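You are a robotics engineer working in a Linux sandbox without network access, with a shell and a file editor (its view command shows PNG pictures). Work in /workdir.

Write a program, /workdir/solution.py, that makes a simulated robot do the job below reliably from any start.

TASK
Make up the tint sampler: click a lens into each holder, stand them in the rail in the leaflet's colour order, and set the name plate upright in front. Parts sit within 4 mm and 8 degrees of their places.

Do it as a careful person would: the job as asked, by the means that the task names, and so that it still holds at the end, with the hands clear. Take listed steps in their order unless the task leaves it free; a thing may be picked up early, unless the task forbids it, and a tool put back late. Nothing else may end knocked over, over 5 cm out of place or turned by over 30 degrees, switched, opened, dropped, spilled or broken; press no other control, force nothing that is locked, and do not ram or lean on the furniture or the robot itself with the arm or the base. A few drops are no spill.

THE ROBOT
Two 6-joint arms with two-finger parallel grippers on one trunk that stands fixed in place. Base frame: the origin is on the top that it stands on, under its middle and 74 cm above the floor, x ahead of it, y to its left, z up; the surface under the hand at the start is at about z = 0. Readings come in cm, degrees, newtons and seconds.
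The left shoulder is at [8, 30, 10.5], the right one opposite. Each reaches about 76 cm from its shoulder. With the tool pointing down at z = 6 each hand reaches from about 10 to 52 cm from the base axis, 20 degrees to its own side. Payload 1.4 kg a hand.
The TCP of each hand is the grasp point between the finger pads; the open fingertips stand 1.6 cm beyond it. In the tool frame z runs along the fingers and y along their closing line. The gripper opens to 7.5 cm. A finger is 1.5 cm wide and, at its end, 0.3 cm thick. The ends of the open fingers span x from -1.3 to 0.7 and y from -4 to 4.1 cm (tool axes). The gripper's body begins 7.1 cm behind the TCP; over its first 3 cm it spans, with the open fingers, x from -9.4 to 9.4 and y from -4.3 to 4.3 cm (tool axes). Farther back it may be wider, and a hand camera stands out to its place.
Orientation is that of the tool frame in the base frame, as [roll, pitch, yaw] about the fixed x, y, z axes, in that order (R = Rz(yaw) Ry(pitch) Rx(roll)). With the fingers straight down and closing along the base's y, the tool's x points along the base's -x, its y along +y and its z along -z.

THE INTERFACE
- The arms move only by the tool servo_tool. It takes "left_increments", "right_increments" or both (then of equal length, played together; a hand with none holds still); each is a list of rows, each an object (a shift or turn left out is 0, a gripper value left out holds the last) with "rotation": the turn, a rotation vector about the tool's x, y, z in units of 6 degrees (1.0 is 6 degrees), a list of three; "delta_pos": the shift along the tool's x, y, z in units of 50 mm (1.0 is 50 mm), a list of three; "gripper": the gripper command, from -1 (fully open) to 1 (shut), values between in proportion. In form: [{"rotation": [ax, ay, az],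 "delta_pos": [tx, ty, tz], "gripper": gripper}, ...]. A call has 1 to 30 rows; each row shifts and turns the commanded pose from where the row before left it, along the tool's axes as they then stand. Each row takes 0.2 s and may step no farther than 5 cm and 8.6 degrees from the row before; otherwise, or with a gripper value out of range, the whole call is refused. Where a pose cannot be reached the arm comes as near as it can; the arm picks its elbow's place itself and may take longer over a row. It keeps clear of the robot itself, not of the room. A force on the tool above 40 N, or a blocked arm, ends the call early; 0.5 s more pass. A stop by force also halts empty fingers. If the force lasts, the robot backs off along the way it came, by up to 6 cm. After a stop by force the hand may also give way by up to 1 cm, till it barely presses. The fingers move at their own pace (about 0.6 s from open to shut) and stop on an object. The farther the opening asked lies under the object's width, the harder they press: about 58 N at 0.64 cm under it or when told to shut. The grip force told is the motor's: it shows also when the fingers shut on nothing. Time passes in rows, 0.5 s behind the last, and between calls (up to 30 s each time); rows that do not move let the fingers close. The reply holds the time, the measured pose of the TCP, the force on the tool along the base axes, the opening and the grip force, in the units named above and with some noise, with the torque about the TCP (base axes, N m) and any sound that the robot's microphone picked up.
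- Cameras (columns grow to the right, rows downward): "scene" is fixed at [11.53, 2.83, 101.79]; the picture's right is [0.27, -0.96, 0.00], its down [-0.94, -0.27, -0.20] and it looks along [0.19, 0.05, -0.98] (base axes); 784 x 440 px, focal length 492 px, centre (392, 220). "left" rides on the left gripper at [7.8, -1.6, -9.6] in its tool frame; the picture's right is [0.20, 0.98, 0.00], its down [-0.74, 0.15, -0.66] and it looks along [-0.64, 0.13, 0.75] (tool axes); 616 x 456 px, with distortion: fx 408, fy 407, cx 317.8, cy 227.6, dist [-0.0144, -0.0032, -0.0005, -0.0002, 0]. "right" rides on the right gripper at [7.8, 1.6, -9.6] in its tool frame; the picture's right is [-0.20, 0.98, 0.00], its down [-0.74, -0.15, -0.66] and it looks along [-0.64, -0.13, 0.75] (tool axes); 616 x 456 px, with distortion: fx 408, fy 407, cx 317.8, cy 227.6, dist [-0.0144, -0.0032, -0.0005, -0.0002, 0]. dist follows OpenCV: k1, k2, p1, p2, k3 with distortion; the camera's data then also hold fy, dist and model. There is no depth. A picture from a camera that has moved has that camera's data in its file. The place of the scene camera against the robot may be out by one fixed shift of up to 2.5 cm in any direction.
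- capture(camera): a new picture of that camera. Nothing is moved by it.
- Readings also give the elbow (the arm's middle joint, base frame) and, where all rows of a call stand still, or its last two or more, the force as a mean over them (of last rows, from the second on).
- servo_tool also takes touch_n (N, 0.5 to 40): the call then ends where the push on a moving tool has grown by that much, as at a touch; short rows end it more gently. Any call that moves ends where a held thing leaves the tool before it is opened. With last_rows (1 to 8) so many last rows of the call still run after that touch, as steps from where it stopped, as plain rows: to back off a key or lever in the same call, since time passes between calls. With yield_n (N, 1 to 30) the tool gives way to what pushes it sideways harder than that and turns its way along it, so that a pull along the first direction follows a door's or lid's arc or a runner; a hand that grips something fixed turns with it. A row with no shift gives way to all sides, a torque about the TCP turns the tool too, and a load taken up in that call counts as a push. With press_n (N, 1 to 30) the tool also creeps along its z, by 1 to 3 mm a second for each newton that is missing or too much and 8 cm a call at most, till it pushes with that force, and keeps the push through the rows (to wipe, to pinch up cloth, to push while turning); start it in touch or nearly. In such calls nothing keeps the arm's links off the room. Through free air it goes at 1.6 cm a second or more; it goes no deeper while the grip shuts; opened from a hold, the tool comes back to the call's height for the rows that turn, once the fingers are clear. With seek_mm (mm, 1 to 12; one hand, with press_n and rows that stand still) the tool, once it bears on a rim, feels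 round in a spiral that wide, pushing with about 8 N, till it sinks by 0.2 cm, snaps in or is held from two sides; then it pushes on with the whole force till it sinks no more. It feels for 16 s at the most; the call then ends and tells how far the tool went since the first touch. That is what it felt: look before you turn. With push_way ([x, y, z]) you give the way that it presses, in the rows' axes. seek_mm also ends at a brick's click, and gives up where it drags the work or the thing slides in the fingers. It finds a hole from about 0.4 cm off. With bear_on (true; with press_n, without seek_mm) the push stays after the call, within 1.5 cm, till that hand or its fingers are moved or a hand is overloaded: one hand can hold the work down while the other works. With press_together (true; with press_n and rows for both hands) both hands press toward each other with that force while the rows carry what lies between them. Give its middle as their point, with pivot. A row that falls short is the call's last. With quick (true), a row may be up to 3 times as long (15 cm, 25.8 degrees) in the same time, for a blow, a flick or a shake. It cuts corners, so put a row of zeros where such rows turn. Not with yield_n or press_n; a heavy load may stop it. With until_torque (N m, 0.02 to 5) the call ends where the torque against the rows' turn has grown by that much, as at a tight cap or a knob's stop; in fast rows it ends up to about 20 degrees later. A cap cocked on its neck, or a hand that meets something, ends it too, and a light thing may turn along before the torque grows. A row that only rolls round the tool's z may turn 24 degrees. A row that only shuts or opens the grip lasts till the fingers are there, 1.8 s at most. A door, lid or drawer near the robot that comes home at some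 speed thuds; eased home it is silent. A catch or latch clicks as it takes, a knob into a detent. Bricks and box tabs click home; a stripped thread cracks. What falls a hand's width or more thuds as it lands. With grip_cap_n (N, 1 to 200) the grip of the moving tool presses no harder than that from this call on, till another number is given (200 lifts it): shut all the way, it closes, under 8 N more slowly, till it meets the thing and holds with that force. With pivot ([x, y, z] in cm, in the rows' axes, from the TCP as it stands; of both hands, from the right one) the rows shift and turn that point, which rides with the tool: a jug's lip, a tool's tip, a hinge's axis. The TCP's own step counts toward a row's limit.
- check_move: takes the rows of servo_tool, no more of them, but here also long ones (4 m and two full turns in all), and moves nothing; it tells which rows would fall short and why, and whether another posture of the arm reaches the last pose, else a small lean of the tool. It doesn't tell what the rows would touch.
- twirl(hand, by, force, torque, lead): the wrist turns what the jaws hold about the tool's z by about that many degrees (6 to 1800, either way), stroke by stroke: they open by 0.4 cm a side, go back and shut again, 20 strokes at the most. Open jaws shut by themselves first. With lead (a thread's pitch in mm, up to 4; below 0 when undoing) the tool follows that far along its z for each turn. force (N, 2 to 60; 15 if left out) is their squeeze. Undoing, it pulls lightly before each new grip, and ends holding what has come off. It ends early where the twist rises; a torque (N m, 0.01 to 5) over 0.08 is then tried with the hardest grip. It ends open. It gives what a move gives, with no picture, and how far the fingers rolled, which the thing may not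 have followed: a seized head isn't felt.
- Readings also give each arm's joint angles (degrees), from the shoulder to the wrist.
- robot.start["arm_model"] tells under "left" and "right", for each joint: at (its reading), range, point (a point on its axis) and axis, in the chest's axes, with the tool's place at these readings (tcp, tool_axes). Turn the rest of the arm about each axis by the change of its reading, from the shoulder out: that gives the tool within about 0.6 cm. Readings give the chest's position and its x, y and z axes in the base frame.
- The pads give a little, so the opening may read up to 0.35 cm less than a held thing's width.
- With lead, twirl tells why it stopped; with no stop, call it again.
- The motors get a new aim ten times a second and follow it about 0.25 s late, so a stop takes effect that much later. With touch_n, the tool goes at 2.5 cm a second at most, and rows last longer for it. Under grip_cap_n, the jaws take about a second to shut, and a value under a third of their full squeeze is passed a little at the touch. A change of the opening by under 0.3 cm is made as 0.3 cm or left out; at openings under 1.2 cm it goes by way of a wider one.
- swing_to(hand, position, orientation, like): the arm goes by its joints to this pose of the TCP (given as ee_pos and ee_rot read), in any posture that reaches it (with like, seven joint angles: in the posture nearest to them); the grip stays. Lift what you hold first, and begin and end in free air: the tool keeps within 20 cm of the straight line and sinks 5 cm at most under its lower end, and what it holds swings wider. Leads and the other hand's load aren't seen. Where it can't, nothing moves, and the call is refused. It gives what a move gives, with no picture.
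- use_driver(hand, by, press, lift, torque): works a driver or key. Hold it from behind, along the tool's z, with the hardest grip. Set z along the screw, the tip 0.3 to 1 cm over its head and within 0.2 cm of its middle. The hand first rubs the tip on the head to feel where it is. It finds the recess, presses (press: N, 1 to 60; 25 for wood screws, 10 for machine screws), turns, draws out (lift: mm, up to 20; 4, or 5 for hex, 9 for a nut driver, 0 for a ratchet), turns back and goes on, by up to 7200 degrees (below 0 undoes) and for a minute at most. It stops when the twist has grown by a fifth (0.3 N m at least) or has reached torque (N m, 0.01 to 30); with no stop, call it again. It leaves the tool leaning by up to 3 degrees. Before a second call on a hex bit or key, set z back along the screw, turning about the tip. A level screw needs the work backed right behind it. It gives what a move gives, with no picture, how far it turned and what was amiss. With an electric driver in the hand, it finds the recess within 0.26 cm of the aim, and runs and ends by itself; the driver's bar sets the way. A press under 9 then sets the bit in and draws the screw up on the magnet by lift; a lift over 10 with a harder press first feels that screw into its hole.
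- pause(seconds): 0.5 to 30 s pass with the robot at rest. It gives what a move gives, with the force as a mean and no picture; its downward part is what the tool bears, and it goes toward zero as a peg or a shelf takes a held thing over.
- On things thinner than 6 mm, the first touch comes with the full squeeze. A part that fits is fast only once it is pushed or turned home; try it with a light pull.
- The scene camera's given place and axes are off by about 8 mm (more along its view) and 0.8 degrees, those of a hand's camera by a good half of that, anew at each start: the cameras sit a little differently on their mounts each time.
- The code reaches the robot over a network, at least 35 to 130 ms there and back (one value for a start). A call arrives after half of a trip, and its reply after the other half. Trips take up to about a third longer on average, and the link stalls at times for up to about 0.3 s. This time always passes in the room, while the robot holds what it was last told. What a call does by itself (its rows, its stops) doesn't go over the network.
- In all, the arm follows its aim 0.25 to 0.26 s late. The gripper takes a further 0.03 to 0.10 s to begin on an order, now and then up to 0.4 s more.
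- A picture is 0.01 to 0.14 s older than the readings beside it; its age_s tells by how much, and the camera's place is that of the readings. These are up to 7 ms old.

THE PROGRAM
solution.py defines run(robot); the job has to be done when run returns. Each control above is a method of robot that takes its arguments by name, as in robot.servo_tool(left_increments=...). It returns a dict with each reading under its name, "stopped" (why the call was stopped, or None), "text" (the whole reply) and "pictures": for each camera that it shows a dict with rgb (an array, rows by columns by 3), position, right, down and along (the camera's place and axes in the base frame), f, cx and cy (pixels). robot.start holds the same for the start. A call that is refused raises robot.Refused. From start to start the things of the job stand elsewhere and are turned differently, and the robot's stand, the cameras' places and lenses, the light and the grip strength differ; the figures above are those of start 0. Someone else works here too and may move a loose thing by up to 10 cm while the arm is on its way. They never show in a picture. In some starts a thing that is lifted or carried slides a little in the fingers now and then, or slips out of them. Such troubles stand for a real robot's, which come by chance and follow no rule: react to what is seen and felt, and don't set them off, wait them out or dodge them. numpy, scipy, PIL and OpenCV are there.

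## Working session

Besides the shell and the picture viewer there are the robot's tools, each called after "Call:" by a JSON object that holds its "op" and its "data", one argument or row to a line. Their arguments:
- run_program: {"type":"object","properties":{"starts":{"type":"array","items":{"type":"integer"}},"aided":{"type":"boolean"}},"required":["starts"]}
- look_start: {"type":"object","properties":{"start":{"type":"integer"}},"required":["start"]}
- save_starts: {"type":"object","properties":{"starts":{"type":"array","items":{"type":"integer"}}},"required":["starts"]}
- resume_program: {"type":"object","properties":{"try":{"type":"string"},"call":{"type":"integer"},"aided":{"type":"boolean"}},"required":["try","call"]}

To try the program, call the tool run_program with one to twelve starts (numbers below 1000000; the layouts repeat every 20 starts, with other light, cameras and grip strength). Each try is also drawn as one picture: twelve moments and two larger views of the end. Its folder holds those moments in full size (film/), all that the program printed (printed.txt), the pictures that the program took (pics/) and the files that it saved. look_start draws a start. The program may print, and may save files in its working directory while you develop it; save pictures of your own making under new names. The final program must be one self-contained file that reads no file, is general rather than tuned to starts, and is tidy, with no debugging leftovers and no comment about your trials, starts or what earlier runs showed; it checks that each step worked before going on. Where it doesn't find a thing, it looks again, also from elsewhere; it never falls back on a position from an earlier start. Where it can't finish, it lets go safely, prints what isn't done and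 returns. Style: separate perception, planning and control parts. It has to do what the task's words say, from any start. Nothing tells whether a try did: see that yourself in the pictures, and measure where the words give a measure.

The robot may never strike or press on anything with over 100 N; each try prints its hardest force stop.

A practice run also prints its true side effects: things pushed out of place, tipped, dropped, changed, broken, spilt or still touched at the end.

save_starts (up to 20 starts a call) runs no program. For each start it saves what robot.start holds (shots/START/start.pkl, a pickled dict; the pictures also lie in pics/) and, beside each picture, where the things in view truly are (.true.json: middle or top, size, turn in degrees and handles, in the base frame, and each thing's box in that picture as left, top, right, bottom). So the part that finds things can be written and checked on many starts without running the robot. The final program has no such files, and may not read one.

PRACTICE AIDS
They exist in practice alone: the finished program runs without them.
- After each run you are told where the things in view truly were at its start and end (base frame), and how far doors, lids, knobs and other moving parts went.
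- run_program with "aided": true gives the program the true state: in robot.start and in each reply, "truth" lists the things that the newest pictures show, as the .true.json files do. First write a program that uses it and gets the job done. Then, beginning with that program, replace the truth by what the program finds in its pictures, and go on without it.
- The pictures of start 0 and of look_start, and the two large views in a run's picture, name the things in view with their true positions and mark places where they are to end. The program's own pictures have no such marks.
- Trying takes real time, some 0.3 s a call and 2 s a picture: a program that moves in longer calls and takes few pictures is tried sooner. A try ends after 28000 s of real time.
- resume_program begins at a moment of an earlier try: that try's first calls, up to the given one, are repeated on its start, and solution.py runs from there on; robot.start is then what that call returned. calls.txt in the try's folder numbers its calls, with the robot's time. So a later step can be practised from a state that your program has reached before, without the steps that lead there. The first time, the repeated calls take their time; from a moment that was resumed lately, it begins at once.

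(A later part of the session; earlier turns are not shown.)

```bash
cd /workdir/dev && cat p8_job.py
```

```text
# ======================================================================================
# Control: what the hands can do
# ======================================================================================

CLICK_FORCES = (15.0, 20.0, 26.0)
PINNING_FORCE = 6.0
SEATING_FORCES = (4.5, 7.0)
# How far a thing is short of its aim, along its slot, when it counts as home, as caught in the slot, and as blocked.
HOME, CAUGHT, BLOCKED = 0.2, 0.8, 0.85
SLID = np.array([0.4, 0.4, 0.4, 5.0, 5.0, 5.0])


class Hands:
    """Both arms.  One works while the other waits at its side, and each step is checked."""

    def __init__(self, arms, bench):
        self.arms, self.bench = arms, bench
        self.way_out = []

    def working(self):
        return [arm for arm in self.arms if not arm.parked]

    def take_turn(self, arm):
        for other in self.working():
            if other is not arm:
                self.park(other)
        arm.parked = False

    def travel(self, arm, target, gap=None):
        self.take_turn(arm)
        gap = gap if arm.load is None else None
        arm.follow(route_to(arm, target, self.bench.obstacles(), max(arm.gap, gap or 0.0)), gap=gap)

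    def park(self, arm):
        self.travel(arm, arm.true.foot @ tool_pose((22.0, 7.0 * arm.outward, 12.0), 15.0 * arm.outward, 15.0))
        arm.parked = True

    def back_out(self, arm):
        """Leave a tight place by the way that was noted on going in."""
        while self.way_out:
            arm.slide(shifted(arm.tool(), self.way_out.pop()), free=False)

    def look(self, arm):
        before = arm.load and arm.load.frame
        sighting = self.bench.look(arm)
        if sighting is None:
            raise Trouble(f'the {arm.side} camera does not show what was expected')
        if arm.load is not None and not self.is_holding(arm):
            raise Trouble(f'the {self.bench.held.name} has slipped out')
        if arm.load is not None and (np.abs(step_between(before, arm.load.frame)) > SLID).any():
            raise Trouble(f'the {self.bench.held.name} has slid in the fingers')
        return sighting

    def confirm(self, arm, thing):
        """Look, and make sure that the thing is still about where it was."""
        before = thing.middle()
        sighting = self.look(arm)
        if not thing.is_confirmed():
            thing.lost = True
            raise Trouble(f'the {thing.name} is not where it was')
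        if np.linalg.norm(thing.middle() - before) > 0.6:
            raise Trouble(f'the {thing.name} has been moved')
        return sighting

    def is_holding(self, arm):
        least, most = HOLDS[type(self.bench.held)].held_gaps
        return least < arm.gap < most

    @staticmethod
    def come_near(arm, target):
        """Go to a pose just short of a tight place, and take out there what the arm trails."""
        arm.slide(target)
        arm.settle(target, ROUGH)

    def home_in(self, arm, target, thing=None, tolerance=FINE):
        """Bring the tool to a target that is worked out anew after each look."""
        for _ in range(4):
            arm.settle(target(), tolerance)
            self.confirm(arm, thing) if thing else self.look(arm)
            miss = np.abs(step_between(arm.tool(), target()) / tolerance).max()
            if miss < 1.4:
                return
        if miss > 2.5:
            raise Trouble(f'the {arm.side} arm does not come to rest in its place')

    def take_hold(self, thing, move):
        arm, grip = move.arm, move.grip
        self.travel(arm, hover_over(thing.frame @ move.spin) @ grip, HOLDS[type(thing)].open_gap)
        self.confirm(arm, thing)
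        self.way_out = [HOVER * thing.frame[:3, 2]]
        self.come_near(arm, thing.frame @ move.spin @ pose(place=Z * 1.3) @ grip)
        arm.slide(thing.frame @ move.spin @ pose(place=Z * 0.1) @ grip)
        self.home_in(arm, lambda: thing.frame @ move.spin @ grip, thing, GRIPPING)
        arm.set_gap(0.0)
        least, most = HOLDS[type(thing)].held_gaps
        if not least < arm.gap < most:
            arm.set_gap(HOLDS[type(thing)].open_gap)
            raise Trouble(f'the fingers have missed the {thing.name}')
        self.bench.take(thing)
        held = inverse(arm.tool()) @ thing.frame @ move.spin
        arm.load = Body(thing.shape, nudged(inverse(grip), step_between(inverse(grip), held) * [1, 0, 1, 0, 1, 0]))

    def pick_up(self, thing, move):
        if thing is not self.bench.held:
            self.take_hold(thing, move)
            self.back_out(move.arm)

    def carry_over(self, arm, goal):
        self.travel(arm, hover_over(goal) @ inverse(arm.load.frame))

    def lowered(self, arm, goal, level):
        """The tool's pose that has the load over the goal, and the lower of load and fingers at this level."""
        tool = goal @ inverse(arm.load.frame)
        lowest = carry(tool, np.r_[hand_points(arm.gap), load_points(arm.load)])[:, 2].min()
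        return shifted(tool, Z * (level - lowest))

    def let_go(self, arm):
        thing = self.bench.held
        thing.frame = arm.tool() @ arm.load.frame
        arm.load = self.bench.held = None
        arm.set_gap(HOLDS[type(thing)].release_gap)
        return thing

    def set_down(self, arm, goal):
        """Lay the load on a free part of the board."""
        self.carry_over(arm, goal)
        self.look(arm)
        if distance_to(carry(goal, arm.load.shape.probes[:, 1]), self.bench.bodies()) < 0.3:
            raise Trouble('the free place on the board is taken')
        self.way_out = [HOVER * Z]
        arm.slide(self.lowered(arm, goal, BOARD_TOP + 0.05))
        thing = self.let_go(arm)
        thing.frame = flat_pose(*thing.frame[:2, 3], goal[2, 3], yaw_of(thing.frame))
        self.back_out(arm)
        self.confirm(arm, thing)

    def lay_in(self, arm, holder, goal):
        """Let the held lens drop into the mouth of the holder's ring."""
        def over_ring(height):
            return self.lowered(arm, holder.frame @ spin, BOARD_TOP + HOLDER_THICKNESS + height)

        spin = inverse(holder.frame) @ goal
        self.carry_over(arm, goal)
        self.confirm(arm, holder)
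        self.way_out = [2.0 * Z]
        self.come_near(arm, over_ring(1.0))
        arm.slide(over_ring(0.3))
        self.home_in(arm, lambda: over_ring(0.22), holder)
        self.bench.fill(holder, self.let_go(arm))
        self.back_out(arm)

    def check_lens(self, arm, holder):
        if not shows_lens(tint_of(self.confirm(arm, holder), holder), holder.lens):
            self.bench.empty(holder)
            raise Trouble('the lens is not in its holder')

    def click(self, arm, holder, touch):
        """Press on the middle of the lens, harder by steps, till it snaps in."""
        self.travel(arm, shifted(holder.frame @ touch, 2.0 * Z), 0.0)
        self.check_lens(arm, holder)
        self.way_out = [2.5 * Z]
        arm.slide(shifted(holder.frame @ touch, 0.35 * Z))
        self.home_in(arm, lambda: shifted(holder.frame @ touch, 0.3 * Z), holder, FAIR)
        arm.heard = ''
        try:
            for force in CLICK_FORCES:
                if 'snap' not in arm.heard:
                    arm.press(holder.frame @ touch, carry(inverse(touch), Z * LENS_TOP), -Z * force)
            self.back_out(arm)
        finally:
            holder.clicked = 'snap' in arm.heard
        if not holder.clicked:
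            self.check_lens(arm, holder)
            for yaw in (45, -45):
                self.sweep_in(arm, holder, flat_pose(0, 0, 0, yaw) @ touch)
            raise Trouble('the lens has not clicked')
        self.confirm(arm, holder)

    def sweep_in(self, arm, holder, touch):
        """Hold a ring down with the fingertips and close them, to bring a lens that rides on it into its mouth."""
        def over_ring(height):
            return shifted(holder.frame @ touch, Z * (HOLDER_THICKNESS + height - LENS_TOP))

        self.travel(arm, over_ring(2.0), HOLDS[Lens].open_gap)
        self.confirm(arm, holder)
        self.way_out = [2.0 * Z]
        self.come_near(arm, over_ring(0.8))
        self.home_in(arm, lambda: over_ring(0.12), holder)
        arm.set_gap(2 * RING_MOUTH + 0.15)
        arm.press(over_ring(0.0), carry(inverse(touch), Z * LENS_TOP), -Z * PINNING_FORCE)
        arm.send([], 3, 2 * LENS_RADIUS + 0.1)
        self.back_out(arm)

    def insert(self, arm, goal):
        """Slide the load down its slot, and let go once it is felt to be home."""
        def tool_at(offset):
            return self.bench.stand.frame @ in_stand @ pose(place=offset) @ way.lean @ inverse(arm.load.frame)

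        way, in_stand = INSERTIONS[type(self.bench.held)], inverse(self.bench.stand.frame) @ goal
        self.carry_over(arm, goal)
        self.look(arm)
        for offset in way.approach:
            self.way_out = [(HOVER - offset[2]) * goal[:3, 2]]
            self.come_near(arm, tool_at(offset))
        self.home_in(arm, lambda: tool_at(way.entry))
        self.bench.note_touch()
        arm.settle(tool_at(way.mouth), FAIR, 3)
        for offset in way.descent:
            arm.slide(tool_at(offset), pace=0.3, free=False)
        if self.height_in_slot(arm) < way.descent[-1] @ way.up + BLOCKED:
            arm.slide(tool_at(way.bottom), pace=0.3, free=False)
            if self.push(arm, self.bench.stand.frame @ in_stand) < CAUGHT:
                return self.leave_in_slot(arm)
        arm.slide(tool_at(way.entry), pace=0.3, free=False)
        raise Trouble(f'the {self.bench.held.name} does not go into its slot')

    def foot_in_slot(self, arm):
        """Where the load's foot is, from its place at the bottom of the slot."""
        foot = INSERTIONS[type(self.bench.held)].foot
        return carry(inverse(self.bench.goal_of(self.bench.held)) @ arm.tool() @ arm.load.frame, foot) - foot

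    def height_in_slot(self, arm):
        return self.foot_in_slot(arm) @ INSERTIONS[type(self.bench.held)].up

    def push(self, arm, goal):
        """Push the load down its slot, and tell how far it stays short of the bottom."""
        way = INSERTIONS[type(self.bench.held)]
        start = goal @ pose(place=way.up * max(0.0, self.height_in_slot(arm))) @ inverse(arm.load.frame)
        self.bench.note_touch()
        for force in SEATING_FORCES:
            foot = arm.press(start, carry(arm.load.frame, way.foot), force * goal[:3, :3] @ way.push)
            short = (carry(inverse(goal), foot) - way.foot) @ way.up
            if short < HOME:
                break
        return short

    def leave_in_slot(self, arm):
        """Let go and draw back.  The thing counts as lost until it is seen in its slot."""
        thing = self.let_go(arm)
        thing.lost = True
        self.way_out = [HOVER * self.bench.goal_of(thing)[:3, 2]]
        self.back_out(arm)
        self.look(arm)

    def push_home(self, thing, move):
        """Take hold of a thing that stands in its slot, and push it down."""
        self.take_hold(thing, move)
        self.push(move.arm, move.goal)
        self.leave_in_slot(move.arm)

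    def is_caught(self, arm):
        """Whether the load is so far down its slot that pulling it back could drag the stand along."""
        return self.bench.goal_of(self.bench.held) is not None and np.linalg.norm(self.foot_in_slot(arm)) < CAUGHT

    def recover(self):
        """After a trouble, take note of a load that has gone, and get clear."""
        for arm, _ in itertools.product(self.working(), range(2)):
            with contextlib.suppress(Trouble):
                arm.send([], 2)
                if arm.load is not None and not self.is_holding(arm):
                    thing = self.bench.held
                    thing.frame, thing.lost = arm.tool() @ arm.load.frame, True
                    arm.load = self.bench.held = None
                elif arm.load is not None and self.is_caught(arm):
                    self.leave_in_slot(arm)
                self.back_out(arm)


# ======================================================================================
# The job
# ======================================================================================

MOST_TROUBLES = 8
ROUNDS = 3

# Places to look at on an arm's own side: x, y outward, and how far the hand is swung outward.
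SURVEY = ((-14.5, 9, -15), (-14.5, 22, 15), (-14.5, 33, 30), (-1.5, 31, 0), (-14.5, 0, 0))
WIDER_SURVEY = ((-17, 28, -30), (-17, 17, 40), (-17, 6, 30), (-14, 37, -40), (-1.5, 31, -35), (-9, 14, 0),
                (-9, 25, -40), (-1.5, 36, 35), (-17, -4, -20), (-17, 22, -50))
# Poses of the tool for reading the leaflet and for inspecting the rail: x, y outward, yaw outward and pitch.
READING = ((-6, 3, -10, 58), (-8, 9, -5, 35), (-6, 3, -10, 45), (-8, 3, 15, 40), (-8, 9, -40, 40))
INSPECTING = ((-9, 2, -5, 15), (-7, 14, -5, 35), (-7, 4, -15, 35))


class Job:
    def __init__(self, robot):
        self.arms = [Arm(robot, 'right'), Arm(robot, 'left')]
        self.bench = Bench()
        self.planner = Planner(self.arms, self.bench)
        self.hands = Hands(self.arms, self.bench)

    def carry_out(self):
        for arm in self.arms:
            self.get_bearings(arm)
            self.look_round([(arm, spot) for spot in SURVEY], lambda: False)
        for _ in range(ROUNDS):
            self.look_round(itertools.product(self.working_first(), WIDER_SURVEY),
                            lambda: not any(map(self.bench.missing, (Lens, Holder, Plate))))
            for step, thing in iter(self.next_step, None):
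                thing.troubles += not self.attempt(step, thing)
            self.attempt(self.inspect)
            if not self.left_undone():
                return

    def attempt(self, step, *arguments):
        try:
            step(*arguments)
            return True
        except Trouble as trouble:
            print(f'Trouble: {trouble}.')
            self.hands.recover()
            return False

    def working_first(self):
        return sorted(self.arms, key=lambda arm: arm.parked)

    def get_bearings(self, arm):
        """Find the arm's camera on its hand, then the stand, first roughly and then exactly."""
        self.hands.take_turn(arm)
        has_camera, sightings = arm.find_own_camera(), []
        for x, y, yaw in ((27.0, 27.0, 0.0), (25.0, 14.0, -15.0)):
            arm.slide(tool_pose((x, y * arm.outward, 13.0), yaw * arm.outward), pace=2.0, gap=0.0)
            has_camera = has_camera or arm.find_own_camera()
            sightings.append(Sighting(arm.view(), arm.true.camera()))
        arm.true.refer_to(rough_stand_pose(sightings))
        for y, swing in ((17, 0), (17, 25), (17, -25), (10, 0), (24, 0), (12, 30), (22, -30)):
            tool = viewpoint(arm, np.array([-8.0, y * arm.outward, 1.0]), self.bench.bodies(), swing)
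            if tool is not None and self.attempt(self.hands.travel, arm, tool):
                if has_camera and self.bench.first_look(arm):
                    return
        raise Trouble(f'the {arm.side} camera does not find the stand')

    def look_round(self, spots, is_done):
        for arm, (x, y, swing) in spots:
            if is_done():
                break
            place = np.array([x, y * arm.outward, BOARD_TOP])
            tool = viewpoint(arm, place, self.bench.obstacles(), swing * arm.outward)
            if tool is not None and self.attempt(self.hands.travel, arm, tool, 0.0):
                self.bench.look(arm)

    def face_forward(self, poses):
        """Bring each arm in turn to those of the poses that it can reach."""
        for arm, (x, y, yaw, pitch) in itertools.product(self.working_first(), poses):
            tool = tool_pose((x, y * arm.outward, 13.0), yaw * arm.outward, pitch)
            if posture_for(arm, tool)[1] < np.inf and self.attempt(self.hands.travel, arm, tool, 0.0):
                yield arm

    def read_leaflet(self, _):
        """Give each lens that is known its slot."""
        lenses = self.bench.all(Lens) + [holder.lens for holder in self.bench.all(Holder) if holder.lens]
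        for arm in self.face_forward(READING):
            printed = leaflet_tints(Sighting(arm.view(), arm.true.camera()))
            slots = None if printed is None else slots_by_colour([lens.tint for lens in lenses], printed)
            if slots is not None:
                for lens, slot in zip(lenses, slots):
                    lens.slot = slot
                return
        for lens in lenses:
            lens.troubles += MOST_TROUBLES // 2 * (lens.slot is None)
        raise Trouble('the colour order cannot be read from the leaflet')

    def inspect(self, is_done=lambda: False):
        arms = self.face_forward(INSPECTING)
        while not is_done() and (arm := next(arms, None)):
            self.bench.look(arm)

    def next_step(self):
        """The next step and the thing that it is for, in the order of the task; None if there is no more."""
        bench, held = self.bench, self.bench.held
        things = [thing for thing in bench.things if thing.troubles < MOST_TROUBLES]
        if held is not None and held not in things:
            return (self.put_aside, held) if held.troubles < 2 * MOST_TROUBLES else None
        lenses = [thing for thing in things if isinstance(thing, Lens)]
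        holders = [thing for thing in things if isinstance(thing, Holder)]
        empty = [holder for holder in holders if holder.lens is None and not holder.lost]
        if isinstance(held, Lens) and empty:
            return self.fill_step(lenses, empty)
        if isinstance(held, (Holder, Plate)):
            return self.place, held
        for step, waiting in ((self.find_again, [thing for thing in things if thing.lost]),
                              (self.put_aside, [held] * (held is not None)),
                              (self.read_leaflet, [lens for lens in lenses if lens.slot is None]),
                              (self.click, [holder for holder in holders if holder.lens and not holder.clicked])):
            if waiting:
                return step, waiting[0]
        if lenses and empty:
            return self.fill_step(lenses, empty)
        for kind in (Holder, Plate):
            waiting = [thing for thing in things if isinstance(thing, kind)
                       and bench.goal_of(thing) is not None and not bench.is_home(thing)]
            if waiting:
                return self.place, min(waiting, key=lambda thing: self.planner.move(thing, bench.goal_of(thing)).cost)
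        return None

    def fill_step(self, lenses, holders):
        lens, holder = self.planner.next_pair([lens for lens in lenses if lens.slot is not None], holders)
        return lambda lens: self.fill(holder, lens), lens

    def fill(self, holder, lens):
        move = self.fetch(lens, holder.frame @ LENS_DROP)
        if move is not None:
            self.hands.lay_in(move.arm, holder, move.goal)

    def click(self, holder):
        self.hands.click(*self.planner.press(holder))

    def place(self, thing):
        goal = self.bench.goal_of(thing)
        if thing.placed and isinstance(thing, Holder):
            self.hands.push_home(thing, self.planner.direct_move(thing, goal))
        elif move := self.fetch(thing, goal):
            self.hands.insert(move.arm, move.goal)
        else:
            return
        self.inspect(lambda: not thing.lost)
        if not self.bench.is_home(thing):
            raise Trouble(f'the {thing.name} is not seen to be home')

    def fetch(self, thing, goal):
        """Pick a thing up for the move to its goal; where there is none, lay it down in a handier place instead."""
        move, is_last = self.planner.next_move(thing, goal)
        self.hands.pick_up(thing, move)
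        if is_last:
            return move
        thing.troubles += 1
        self.hands.set_down(move.arm, move.goal)
        return None

    def put_aside(self, thing):
        move = self.planner.move_aside(thing)
        self.hands.set_down(move.arm, move.goal)

    def find_again(self, thing):
        """Look round where the thing was last, then at the stand, then over all the board."""
        place = thing.middle()
        arms = sorted(self.arms, key=lambda arm: bearing(arm, place)[1] + 15 * arm.parked)
        near = [(arms[0], (place[0], place[1] * arms[0].outward, swing)) for swing in (0, 40, -40)]
        farther = sorted(itertools.product(arms, SURVEY + WIDER_SURVEY), key=lambda spot: (
            spot[0] is not arms[0], np.hypot(spot[1][0] - place[0], spot[1][1] * spot[0].outward - place[1])))
        self.look_round(near, lambda: not thing.lost)
        if self.bench.goal_of(thing) is not None:
            self.inspect(lambda: not thing.lost)
        self.look_round(farther, lambda: not thing.lost)
        if thing.lost:
            thing.troubles += MOST_TROUBLES // 2
            raise Trouble(f'the {thing.name} is not to be found')

    def leave(self):
        """Put down what is still held, and take the hands away."""
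        if self.bench.held is not None:
            self.attempt(self.put_aside, self.bench.held)
        for arm in self.hands.working():
            self.attempt(self.hands.park, arm)

    def left_undone(self):
        holders, is_home = self.bench.all(Holder), self.bench.is_home
        counts = (('lenses are not clicked in', SLOTS - sum(holder.clicked for holder in holders)),
                  ('holders are not in the rail', SLOTS - sum(map(is_home, holders))),
                  ('name plate is not in its place', 1 - sum(map(is_home, self.bench.all(Plate)))))
        return [f'{count} {what}' for what, count in counts if count]


def run(robot):
    job = Job(robot)
    job.attempt(job.carry_out)
    job.leave()
    undone = job.left_undone()
    print('Not done: ' + '; '.join(undone) + '.' if undone else 'The tint sampler is made up.')
```

```bash
cd /workdir/dev && cat p65_moves.py p7_control.py
```

```text
# ======================================================================================
# Planning: grips, and who takes what where
# ======================================================================================

Hold = namedtuple('Hold', 'open_gap held_gaps release_gap')
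HOLDS = {Lens: Hold(6.0, (3.6, 4.3), 5.2), Holder: Hold(3.2, (1.0, 1.55), 2.6), Plate: Hold(3.0, (0.08, 0.45), 1.6)}

# A move takes a thing, seen as turned by the spin, with the grip (the tool's pose in the thing's frame) to the goal.
Move = namedtuple('Move', 'cost arm spin grip goal')
NO_MOVE = Move(np.inf, None, None, None, None)

PITCH_COSTS = {0: 0.0, -10: 0.3, 10: 0.4, 20: 1.5, -20: 2.5, 30: 4.0}
HOVER = 3.0
LENS_DROP = pose(place=(0.0, 0.0, HOLDER_THICKNESS + 0.51))
LENS_TOP = HOLDER_THICKNESS + 0.2
HANDLE_GRIP = 4.2 - HANDLE_END

# Where along the plate it may be gripped, and the cost: near its end, the hand's camera sees that end.
PLATE_GRIP_COSTS = {-2.0: 0.0, -3.0: 0.3, -1.0: 1.0, 0.0: 3.0, 2.0: 5.0, 4.0: 5.0}

# How a thing goes into its slot, in its own axes: its foot, its lean, the way up the slot, the way to push,
# and the offsets that it passes through.  A holder's foot runs down the back wall, and the push on it is
# steeper than the slot, so that it does not shove the stand.
Insertion = namedtuple('Insertion', 'foot lean up push approach entry mouth descent bottom')
HOLDER_FOOT = -X * HANDLE_END
FOOT_TO_WALL = pose(place=HOLDER_FOOT) @ pose(turn(-Y * 1.2)) @ pose(place=-HOLDER_FOOT)
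INSERTIONS = {
    Holder: Insertion(HOLDER_FOOT, FOOT_TO_WALL, X, -unit([1.0, 0.0, 0.36]), [(3.8, 0, 1.8), (3.65, 0, 0.55)],
                      (3.3, 0, 0.45), (2.7, 0, 0.45), [(2.1, 0, 0.3), (1.6, 0, -0.25)], (0.0, 0, -0.25)),
    Plate: Insertion(np.zeros(3), np.eye(4), Z, -Z, [(0, 0, 1.9)],
                     (0, 0, 1.3), (0, 0, 0.75), [(0, 0, 0.3)], (0, 0, 0.0))}


def pinch(place, depth, pitch, yaw=0.0):
    """The tool's pose with the middle of its pads at this place, and its fingertips so far below."""
    pad = carry(tool_pose((0, 0, 0), 0.0, pitch), polygon(PAD_OUTLINE, 0.02, closed=False)[0])
    level = pad[:, 2].min() + depth
    below = pad[pad[:, 2] <= level, 0]
    return flat_pose(*place, yaw) @ tool_pose((-(below.min() + below.max()) / 2, 0.0, -level), 0.0, pitch)


def grips_for(thing):
    """The ways to take a thing, each with its cost."""
    if isinstance(thing, Lens):
        depth = min(0.43, thing.frame[2, 3] - BOARD_TOP)
        return [(cost * 0.43 / depth, pinch((0, 0, 0), depth, pitch)) for pitch, cost in PITCH_COSTS.items()]
    if isinstance(thing, Holder):
        return [(cost + yaw / 180, pinch((HANDLE_GRIP, 0, HANDLE_TOP), 0.62, pitch, yaw))
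                for pitch, cost in PITCH_COSTS.items() for yaw in (0, 180)]
    return [(cost / 2 + extra, pinch((along, 0, PLATE_HEIGHT), 1.6, pitch))
            for pitch, cost in PITCH_COSTS.items() for along, extra in PLATE_GRIP_COSTS.items()]


def hover_over(frame):
    return frame @ pose(place=Z * HOVER)


def stations_at(frame):
    """The outermost poses that a thing has on its way to this place."""
    is_in_rail = frame[2, 0] > 0.5
    return [frame, hover_over(frame)] + [frame @ pose(place=INSERTIONS[Holder].approach[0])] * int(is_in_rail)


class Planner:
    def __init__(self, arms, bench):
        self.arms, self.bench = arms, bench
        self.strains = {}
        self.chance = np.random.default_rng(0)

    def whim(self, thing):
        """A chance cost, so that a thing that has given trouble is tried in other ways."""
        return self.chance.uniform(0.0, 0.7 * thing.troubles)

    def strain(self, arm, tool):
        key = (arm.side, *np.round(tool[:3] * [10, 10, 10, 1]).ravel())
        if key not in self.strains:
            self.strains[key] = posture_for(arm, tool)[1]
        return self.strains[key]

    def effort(self, arm, frame, grip, gap, others):
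        """The strain of gripping so at this place and over it; infinite if the fingers have no room."""
        strain = 0.0
        for station in stations_at(frame):
            if strain < np.inf:
                strain += self.strain(arm, station @ grip)
        if strain == np.inf:
            return strain
        points = carry(frame @ grip, hand_points(gap + 0.4))
        above_board = points + Z * max(0.0, BOARD_TOP - points[:, 2].min())
        return strain if clearance(above_board, others) > -0.05 else np.inf

    def easiest_spin(self, arm, kind, frame, grip, gap, others):
        """The least effort over the turns that leave a thing the same, and that turn."""
        if kind is Lens:
            ahead = bearing(arm, frame[:3, 3])[0] - yaw_of(frame)
            spins = [(abs(extra) / 100, ahead + extra) for extra in (0, 30, -30, 60, -60, 90, -90)]
        else:
            spins = [(0.0, 0.0), (3.0, 180.0)] if kind is Plate else [(0.0, 0.0)]
        best = (np.inf, None)
        for cost, yaw in spins:
            if cost < best[0]:
                spin = flat_pose(0, 0, 0, yaw)
                cost += self.effort(arm, frame @ spin, grip, gap, others)
                best = min(best, (cost, spin), key=lambda option: option[0])
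        return best

    def move(self, thing, goal, start=None):
        """The easiest way to bring a thing, from where it is or from this start, to the goal in one grip."""
        start = thing.frame if start is None else start
        kind, hold = type(thing), HOLDS[type(thing)]
        others = [body for body in self.bench.bodies() if body is not thing]
        best = NO_MOVE
        if thing is self.bench.held and start is thing.frame:
            arm = next(arm for arm in self.arms if arm.load is not None)
            putting, turned = self.easiest_spin(arm, kind, goal, inverse(arm.load.frame), hold.release_gap, others)
            return Move(putting, arm, None, None, goal @ turned) if putting < np.inf else best
        for arm, (cost, grip) in itertools.product(self.arms, grips_for(thing)):
            distances = [bearing(arm, frame[:3, 3])[1] for frame in (start, goal)]
            cost += sum(distances) / 200 + self.whim(thing)
            if cost < best.cost and distances[0] < 60:
                taking, spin = self.easiest_spin(arm, kind, start, grip, hold.open_gap, others)
                if cost + taking < best.cost:
                    putting, turned = self.easiest_spin(arm, kind, goal, grip, hold.release_gap, others)
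                    if cost + taking + putting < best.cost:
                        best = Move(cost + taking + putting, arm, spin, grip, goal @ turned)
        return best

    def free_places(self, thing):
        """Poses in which a thing can lie on the board well clear of all else, the nearest first."""
        others = [body for body in self.bench.bodies() if body is not thing]
        outline = thing.shape.probes[:, 1]
        yaws = (0, 75, -75, 105, -105) if isinstance(thing, Holder) else (0,)
        middle = pose(place=-thing.shape.probes[:, 0].mean(0) * [1, 1, 0])
        places = [flat_pose(x, y, thing.heights[-1], yaw) @ middle
                  for x in (-11.0, -14.0, -17.0) for y in np.arange(-32.0, 33.0, 4.0) for yaw in yaws]
        for frame in sorted(places, key=lambda frame: np.linalg.norm((frame - thing.frame)[:2, 3])):
            points = carry(frame, outline)
            if points[:, 0].min() > -BOARD_HALF[0] - STAND_BEHIND_BOARD_MIDDLE and distance_to(points, others) > 0.8:
                yield frame

    def next_move(self, thing, goal):
        """The move to the goal, or else to a free place from which there is one; and whether it is the last."""
        direct = self.move(thing, goal)
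        best = (direct.cost, direct)
        if not isinstance(thing, Plate):
            for frame in self.free_places(thing):
                if best[0] < 9.0:
                    break
                onward = self.move(thing, goal, frame)
                first = self.move(thing, frame) if onward.cost + 5 < best[0] else NO_MOVE
                best = min(best, (5 + first.cost + onward.cost, first), key=lambda option: option[0])
        if best[0] == np.inf:
            raise Trouble(f'no arm can bring the {thing.name} to its place')
        return best[1], best[1] is direct

    def direct_move(self, thing, goal):
        move = self.move(thing, goal)
        if move is NO_MOVE:
            raise Trouble(f'no arm can reach the {thing.name}')
        return move

    def move_aside(self, thing):
        for frame in self.free_places(thing):
            move = self.move(thing, frame)
            if move is not NO_MOVE:
                return move
        raise Trouble(f'there is no free place for the {thing.name}')

    def next_pair(self, lenses, holders):
        """The held or else the easiest lens and its holder, when all are paired so that they are easy to bring."""
        costs = np.array([[min(20.0, self.move(lens, holder.frame @ LENS_DROP).cost)
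                           + min(8.0, self.move(holder, self.bench.stand.frame @ slot_place(lens.slot)).cost)
                           for holder in holders] for lens in lenses])
        costs -= 100 * np.array([[lens is self.bench.held] for lens in lenses])
        i, j = min(zip(*linear_sum_assignment(costs)), key=lambda pair: costs[pair])
        return lenses[i], holders[j]

    def press(self, holder):
        """The arm to press on the middle of the holder's lens, the holder, and the tool's pose on it."""
        options = []
        for arm, (pitch, cost) in itertools.product(self.arms, PITCH_COSTS.items()):
            grip = pinch((0, 0, 0), 0.02, pitch)
            others = [body for body in self.bench.bodies() if body is not holder]
            top = holder.frame @ pose(place=Z * LENS_TOP)
            effort, spin = self.easiest_spin(arm, Lens, top, grip, 0.0, others)
            if effort < np.inf:
                cost += effort + bearing(arm, top[:3, 3])[1] / 100 + 1.0 * arm.parked + self.whim(holder)
                options.append((cost, arm, holder, pose(place=Z * LENS_TOP) @ spin @ grip))
        if not options:
            raise Trouble('no arm can press on the lens')
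        return min(options, key=lambda option: option[0])[1:]


# ======================================================================================
# Control: moving an arm
# ======================================================================================

WIDEST_GAP = 7.5
PAD_GIVE = 0.05
ROWS_A_CALL = 30
FINE = (0.05, 0.05, 0.05, 0.7, 0.7, 0.7)
FAIR = (0.12, 0.12, 0.12, 1.2, 1.2, 1.2)
ROUGH = (0.3, 0.3, 0.3, 2.5, 2.5, 2.5)
GRIPPING = (0.1, 0.1, 0.06, 1.0, 1.0, 1.2)
HELD_OFF = 0.5
JOINT_STIFFNESS = np.array([1.4, 1.4, 1.4, 0.175, 0.175, 0.175])  # N m a degree


class Trouble(Exception):
    """A step could not be done."""


def read_pose(reply, side):
    return pose(Rotation.from_euler('xyz', reply[side + '_ee_rot'], degrees=True).as_matrix(), reply[side + '_ee_pos'])


def rows_between(first, second, longest=4.8, widest=8.2):
    """Rows of the servo tool that lead from one commanded pose to another."""
    step = step_between(first, second)
    count = int(max(1, np.ceil(np.linalg.norm(step[:3]) / longest), np.ceil(np.linalg.norm(step[3:]) / widest)))
    return [{'delta_pos': (turn(step[3:] * i / count).T @ step[:3] / count / 5).tolist(),
             'rotation': (step[3:] / count / 6).tolist()} for i in range(count)]


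class Friction:
    """How far each joint trails its command, and what kick frees it for a small step."""

    WIDTH = np.array([0.38, 0.5, 0.24, 0.5, 0.65, 0.56])
    WIDTH_BY_LOAD = np.array([0.0, 0.09, 0.16, 0.36, 0.0, 0.0])  # degrees a N m
    LATE_ROWS = np.array([0.0, 0.0, 0.0, 1.2, 1.2, 1.2])
    SCATTER = 0.1
    KICK_YIELD = np.array([0.3, 0.35, 0.55, 0.4, 0.3, 0.35])
    LARGEST_KICK = 0.5

    def __init__(self, chain):
        self.chain = chain
        self.values = np.c_[np.zeros(6), self.WIDTH]
        self.covariance = np.tile(np.diag([0.2, 0.12]) ** 2, (6, 1, 1))
        self.breakaway = np.tile([0.2, 0.6, 0.4, 0.3, 0.55, 0.3], (2, 1)).T

    def lead(self, joints, way):
        widths = self.values[:, 1] + self.WIDTH_BY_LOAD * np.abs(self.chain.weight_torques(joints))
        return self.values[:, 0] + widths * way

    def kick(self, joints, change):
        """The lead that, kept up for one row, moves each joint by this much."""
        way = np.sign(change)
        return self.lead(joints, way) + way * self.breakaway[range(6), (way > 0).astype(int)] + change / self.KICK_YIELD

    def doubt(self, degrees):
        self.covariance += np.diag([degrees, degrees / 2]) ** 2

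    def learn_lead(self, joints, way, aim):
        self.doubt(0.05)
        surprise = np.clip(aim - joints - self.lead(joints, way), -0.6, 0.6)
        for j in np.flatnonzero(way):
            slope = np.array([1.0, way[j]])
            spread = self.covariance[j] @ slope
            gain = spread / (slope @ spread + 0.18 ** 2)
            self.values[j] += gain * surprise[j]
            self.covariance[j] -= np.outer(gain, spread)

    def learn_kick(self, asked, moved):
        for j in np.flatnonzero(asked):
            way = np.sign(asked[j])
            lacking = np.clip(way * (asked[j] - moved[j]) / self.KICK_YIELD[j], -0.6, 0.6)
            self.breakaway[j, int(way > 0)] += 0.45 * lacking
        self.breakaway = np.clip(self.breakaway, -0.3, 1.5)


class Arm:
    """One arm.  Its targets are true poses of the tool."""

    def __init__(self, robot, side):
        self.robot, self.side = robot, side
        self.outward = 1 if side == 'left' else -1
        self.chain = Chain(robot.start, side)
        self.command = read_pose(robot.start, side)
        self.true = TrueArm(self.chain, inverse(self.command) @ stated_camera_pose(robot.start['pictures'][side]))
        self.friction = Friction(self.chain)
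        self.aim = self.chain.home
        self.load = None
        self.parked = True
        self.heard = ''
        self.note(robot.start)

    def note(self, reply):
        coarse = np.array(reply[self.side + '_joint angles'])[self.chain.moving]
        fine = solve_joints(self.chain.tool_and_slopes, read_pose(reply, self.side), coarse)
        self.true.follow(coarse if fine is None else fine)
        self.gap = reply[self.side + '_finger_gap']
        self.force = np.array(reply.get(self.side + '_mean force', reply[self.side + '_force']))
        self.heard += str(reply.get('heard', ''))

    def tool(self):
        return self.true.tool()

    def send(self, aims, rest=0, gap=None):
        """Command joint angles, a row each, then rest for some rows."""
        rows = []
        for aim in aims:
            command = self.chain.forward(aim)[0]
            room = shoulder_room(self, command)
            command = shifted(command, unit(room) * max(0.0, LEAST_SHOULDER_ROOM - np.linalg.norm(room)))
            rows += rows_between(self.command, command)
            self.command, self.aim = command, aim
        rows += [{} for _ in range(rest)]
        if gap is not None:
            rows[0]['gripper'] = float(np.clip(1 - 2 * gap / WIDEST_GAP, -1, 1))
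        for first in range(0, len(rows), ROWS_A_CALL):
            try:
                reply = self.robot.servo_tool(**{self.side + '_increments': rows[first:first + ROWS_A_CALL]})
            except self.robot.Refused as refusal:
                raise Trouble(f'a move of the {self.side} arm was refused: {refusal}') from refusal
            self.note(reply)
            if reply['stopped'] or 'out of reach' in reply['text']:
                self.start_afresh(reply)
                raise Trouble(f"the {self.side} arm stopped: {reply['stopped'] or 'it fell short'}")

    def start_afresh(self, reply):
        """Make the measured pose the commanded one.  A stop does that by itself, falling short does not."""
        self.aim, self.command = self.true.joints, read_pose(reply, self.side)
        self.friction.doubt(0.7)
        if not reply['stopped']:
            position, orientation, joints = (reply[f'{self.side}_{name}'] for name in ('ee_pos', 'ee_rot', 'joint angles'))
            with contextlib.suppress(self.robot.Refused):
                self.note(self.robot.swing_to(hand=self.side, position=position, orientation=orientation, like=joints))

    def relax(self):
        """Give the command under which friction holds each joint best where it is."""
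        self.send([self.true.joints + self.friction.lead(self.true.joints, 0)])

    def set_gap(self, gap):
        self.relax()
        self.send([], 3, gap)

    def follow(self, route, rest=2, gap=None, free=True):
        """Go through joint angles, a row each, leading every joint by its friction and its lateness."""
        route = [self.true.joints] + list(route)
        ways = np.clip(np.diff(route, axis=0) / 0.03, -1, 1)
        aims = np.array([self.true.motor_angles(joints) + self.friction.lead(joints, way)
                         for joints, way in zip(route, np.r_[ways[:1], ways])])
        rows = np.arange(len(aims))
        aims = np.array([np.interp(rows + late, rows, aim) for aim, late in zip(aims.T, Friction.LATE_ROWS)]).T
        self.send(aims, rest, gap)
        if free and rest:
            moving = np.abs(route[-1] - route[max(0, len(route) - 5)]) > 0.8
            self.friction.learn_lead(self.true.joints, np.trunc(ways[-1]) * moving, self.aim)

    def joints_for(self, tool, guess):
        joints = solve_joints(self.true.tool_and_slopes, tool, guess)
        if joints is None or self.chain.margin(joints) < 1.0:
            raise Trouble(f'the {self.side} arm cannot reach {tool[:3, 3].round(1)}')
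        return joints

    def slide(self, target, pace=0.5, gap=None, free=True):
        """Go straight to the target, by so many cm a row."""
        start, route = self.tool(), [self.true.joints]
        step = step_between(start, target)
        count = int(max(1, np.ceil(np.linalg.norm(step[:3]) / pace), np.ceil(np.linalg.norm(step[3:]) / pace / 2.5)))
        for i in range(count):
            route.append(self.joints_for(nudged(start, step * (i + 1) / count), route[-1]))
        self.follow(route[1:], 2, gap, free)

    def settle(self, target, tolerance=FINE, tries=12):
        """Nudge single joints till the tool is within the tolerance, given along and about its axes."""
        tolerance, distances = np.array(tolerance), []
        for _ in range(tries):
            tool, slopes = self.true.tool_and_slopes(self.true.joints)
            error = step_between(tool, target) / tolerance
            if np.abs(error).max() <= 1:
                break
            distances.append(np.linalg.norm((target - tool)[:3, 3]))
            if len(distances) > 3 and min(distances[-4:]) > HELD_OFF:
                self.friction.doubt(0.7)
                raise Trouble(f'something holds the {self.side} arm off its place')
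            before = self.true.joints
            change = self.true.motor_angles(before + best_nudge(slopes / tolerance[:, None], error)) - before
            kicked = np.abs(change) < Friction.LARGEST_KICK
            way = np.sign(change) * ~kicked
            last = before + change * ~kicked + self.friction.lead(before, way)
            self.send([np.where(kicked, before + self.friction.kick(before, change), last), last], int(way.any()))
            self.friction.learn_lead(self.true.joints, way, self.aim)
            self.friction.learn_kick(change * kicked, self.true.joints - before)

    def press(self, target, point, force):
        """Aim at the target, and beyond it by what makes this point of the tool push with the force.

        Returns where the point has got to, with the arm's bending allowed for.
        """
        joints = self.joints_for(target, self.true.joints)
        tool, axes, points = self.chain.forward(joints)
        own_force = tool[:3, :3] @ target[:3, :3].T @ force
        torques = (axes * np.cross(carry(tool, point) - points, own_force)).sum(1) / 100
        yields = torques / JOINT_STIFFNESS
        aim = joints + yields + self.friction.lead(joints, np.clip(yields / 0.5, -1, 1))
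        self.send([(self.aim + aim) / 2, aim], 2)
        return carry(self.true.tool_and_slopes(self.true.joints - TrueArm.GIVE * torques)[0], point)

    def picture(self):
        return self.robot.capture(camera=self.side)['pictures'][self.side]

    def view(self):
        view = View(self.picture())
        block_fingers(view, self.true.mount, self.gap)
        return view

    def find_own_camera(self):
        """Measure the camera's place on the hand by the fingers.  False if they do not show clearly."""
        pictures = []
        for gap, squeeze in ((WIDEST_GAP, 0.0), (0.0, PAD_GIVE)):
            self.set_gap(gap)
            pictures.append((self.picture(), self.gap - squeeze))
        mount, support = fit_mount(pictures, self.true.mount)
        if support > 0.75:
            self.true.mount = mount
        return support > 0.75


def best_nudge(slopes, error):
    """The turn of some joints that should leave the least error, given that each one slips a little."""
    best = (np.inf, None)
    for chosen in itertools.product((False, True), repeat=6):
        if any(chosen):
            used = slopes[:, chosen]
            change = np.zeros(6)
            change[list(chosen)] = np.linalg.lstsq(used, error, rcond=None)[0]
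            cost = np.sum((error - slopes @ change) ** 2) + Friction.SCATTER ** 2 * np.sum(used ** 2)
            best = min(best, (cost, change), key=lambda option: option[0])
    return best[1]
```

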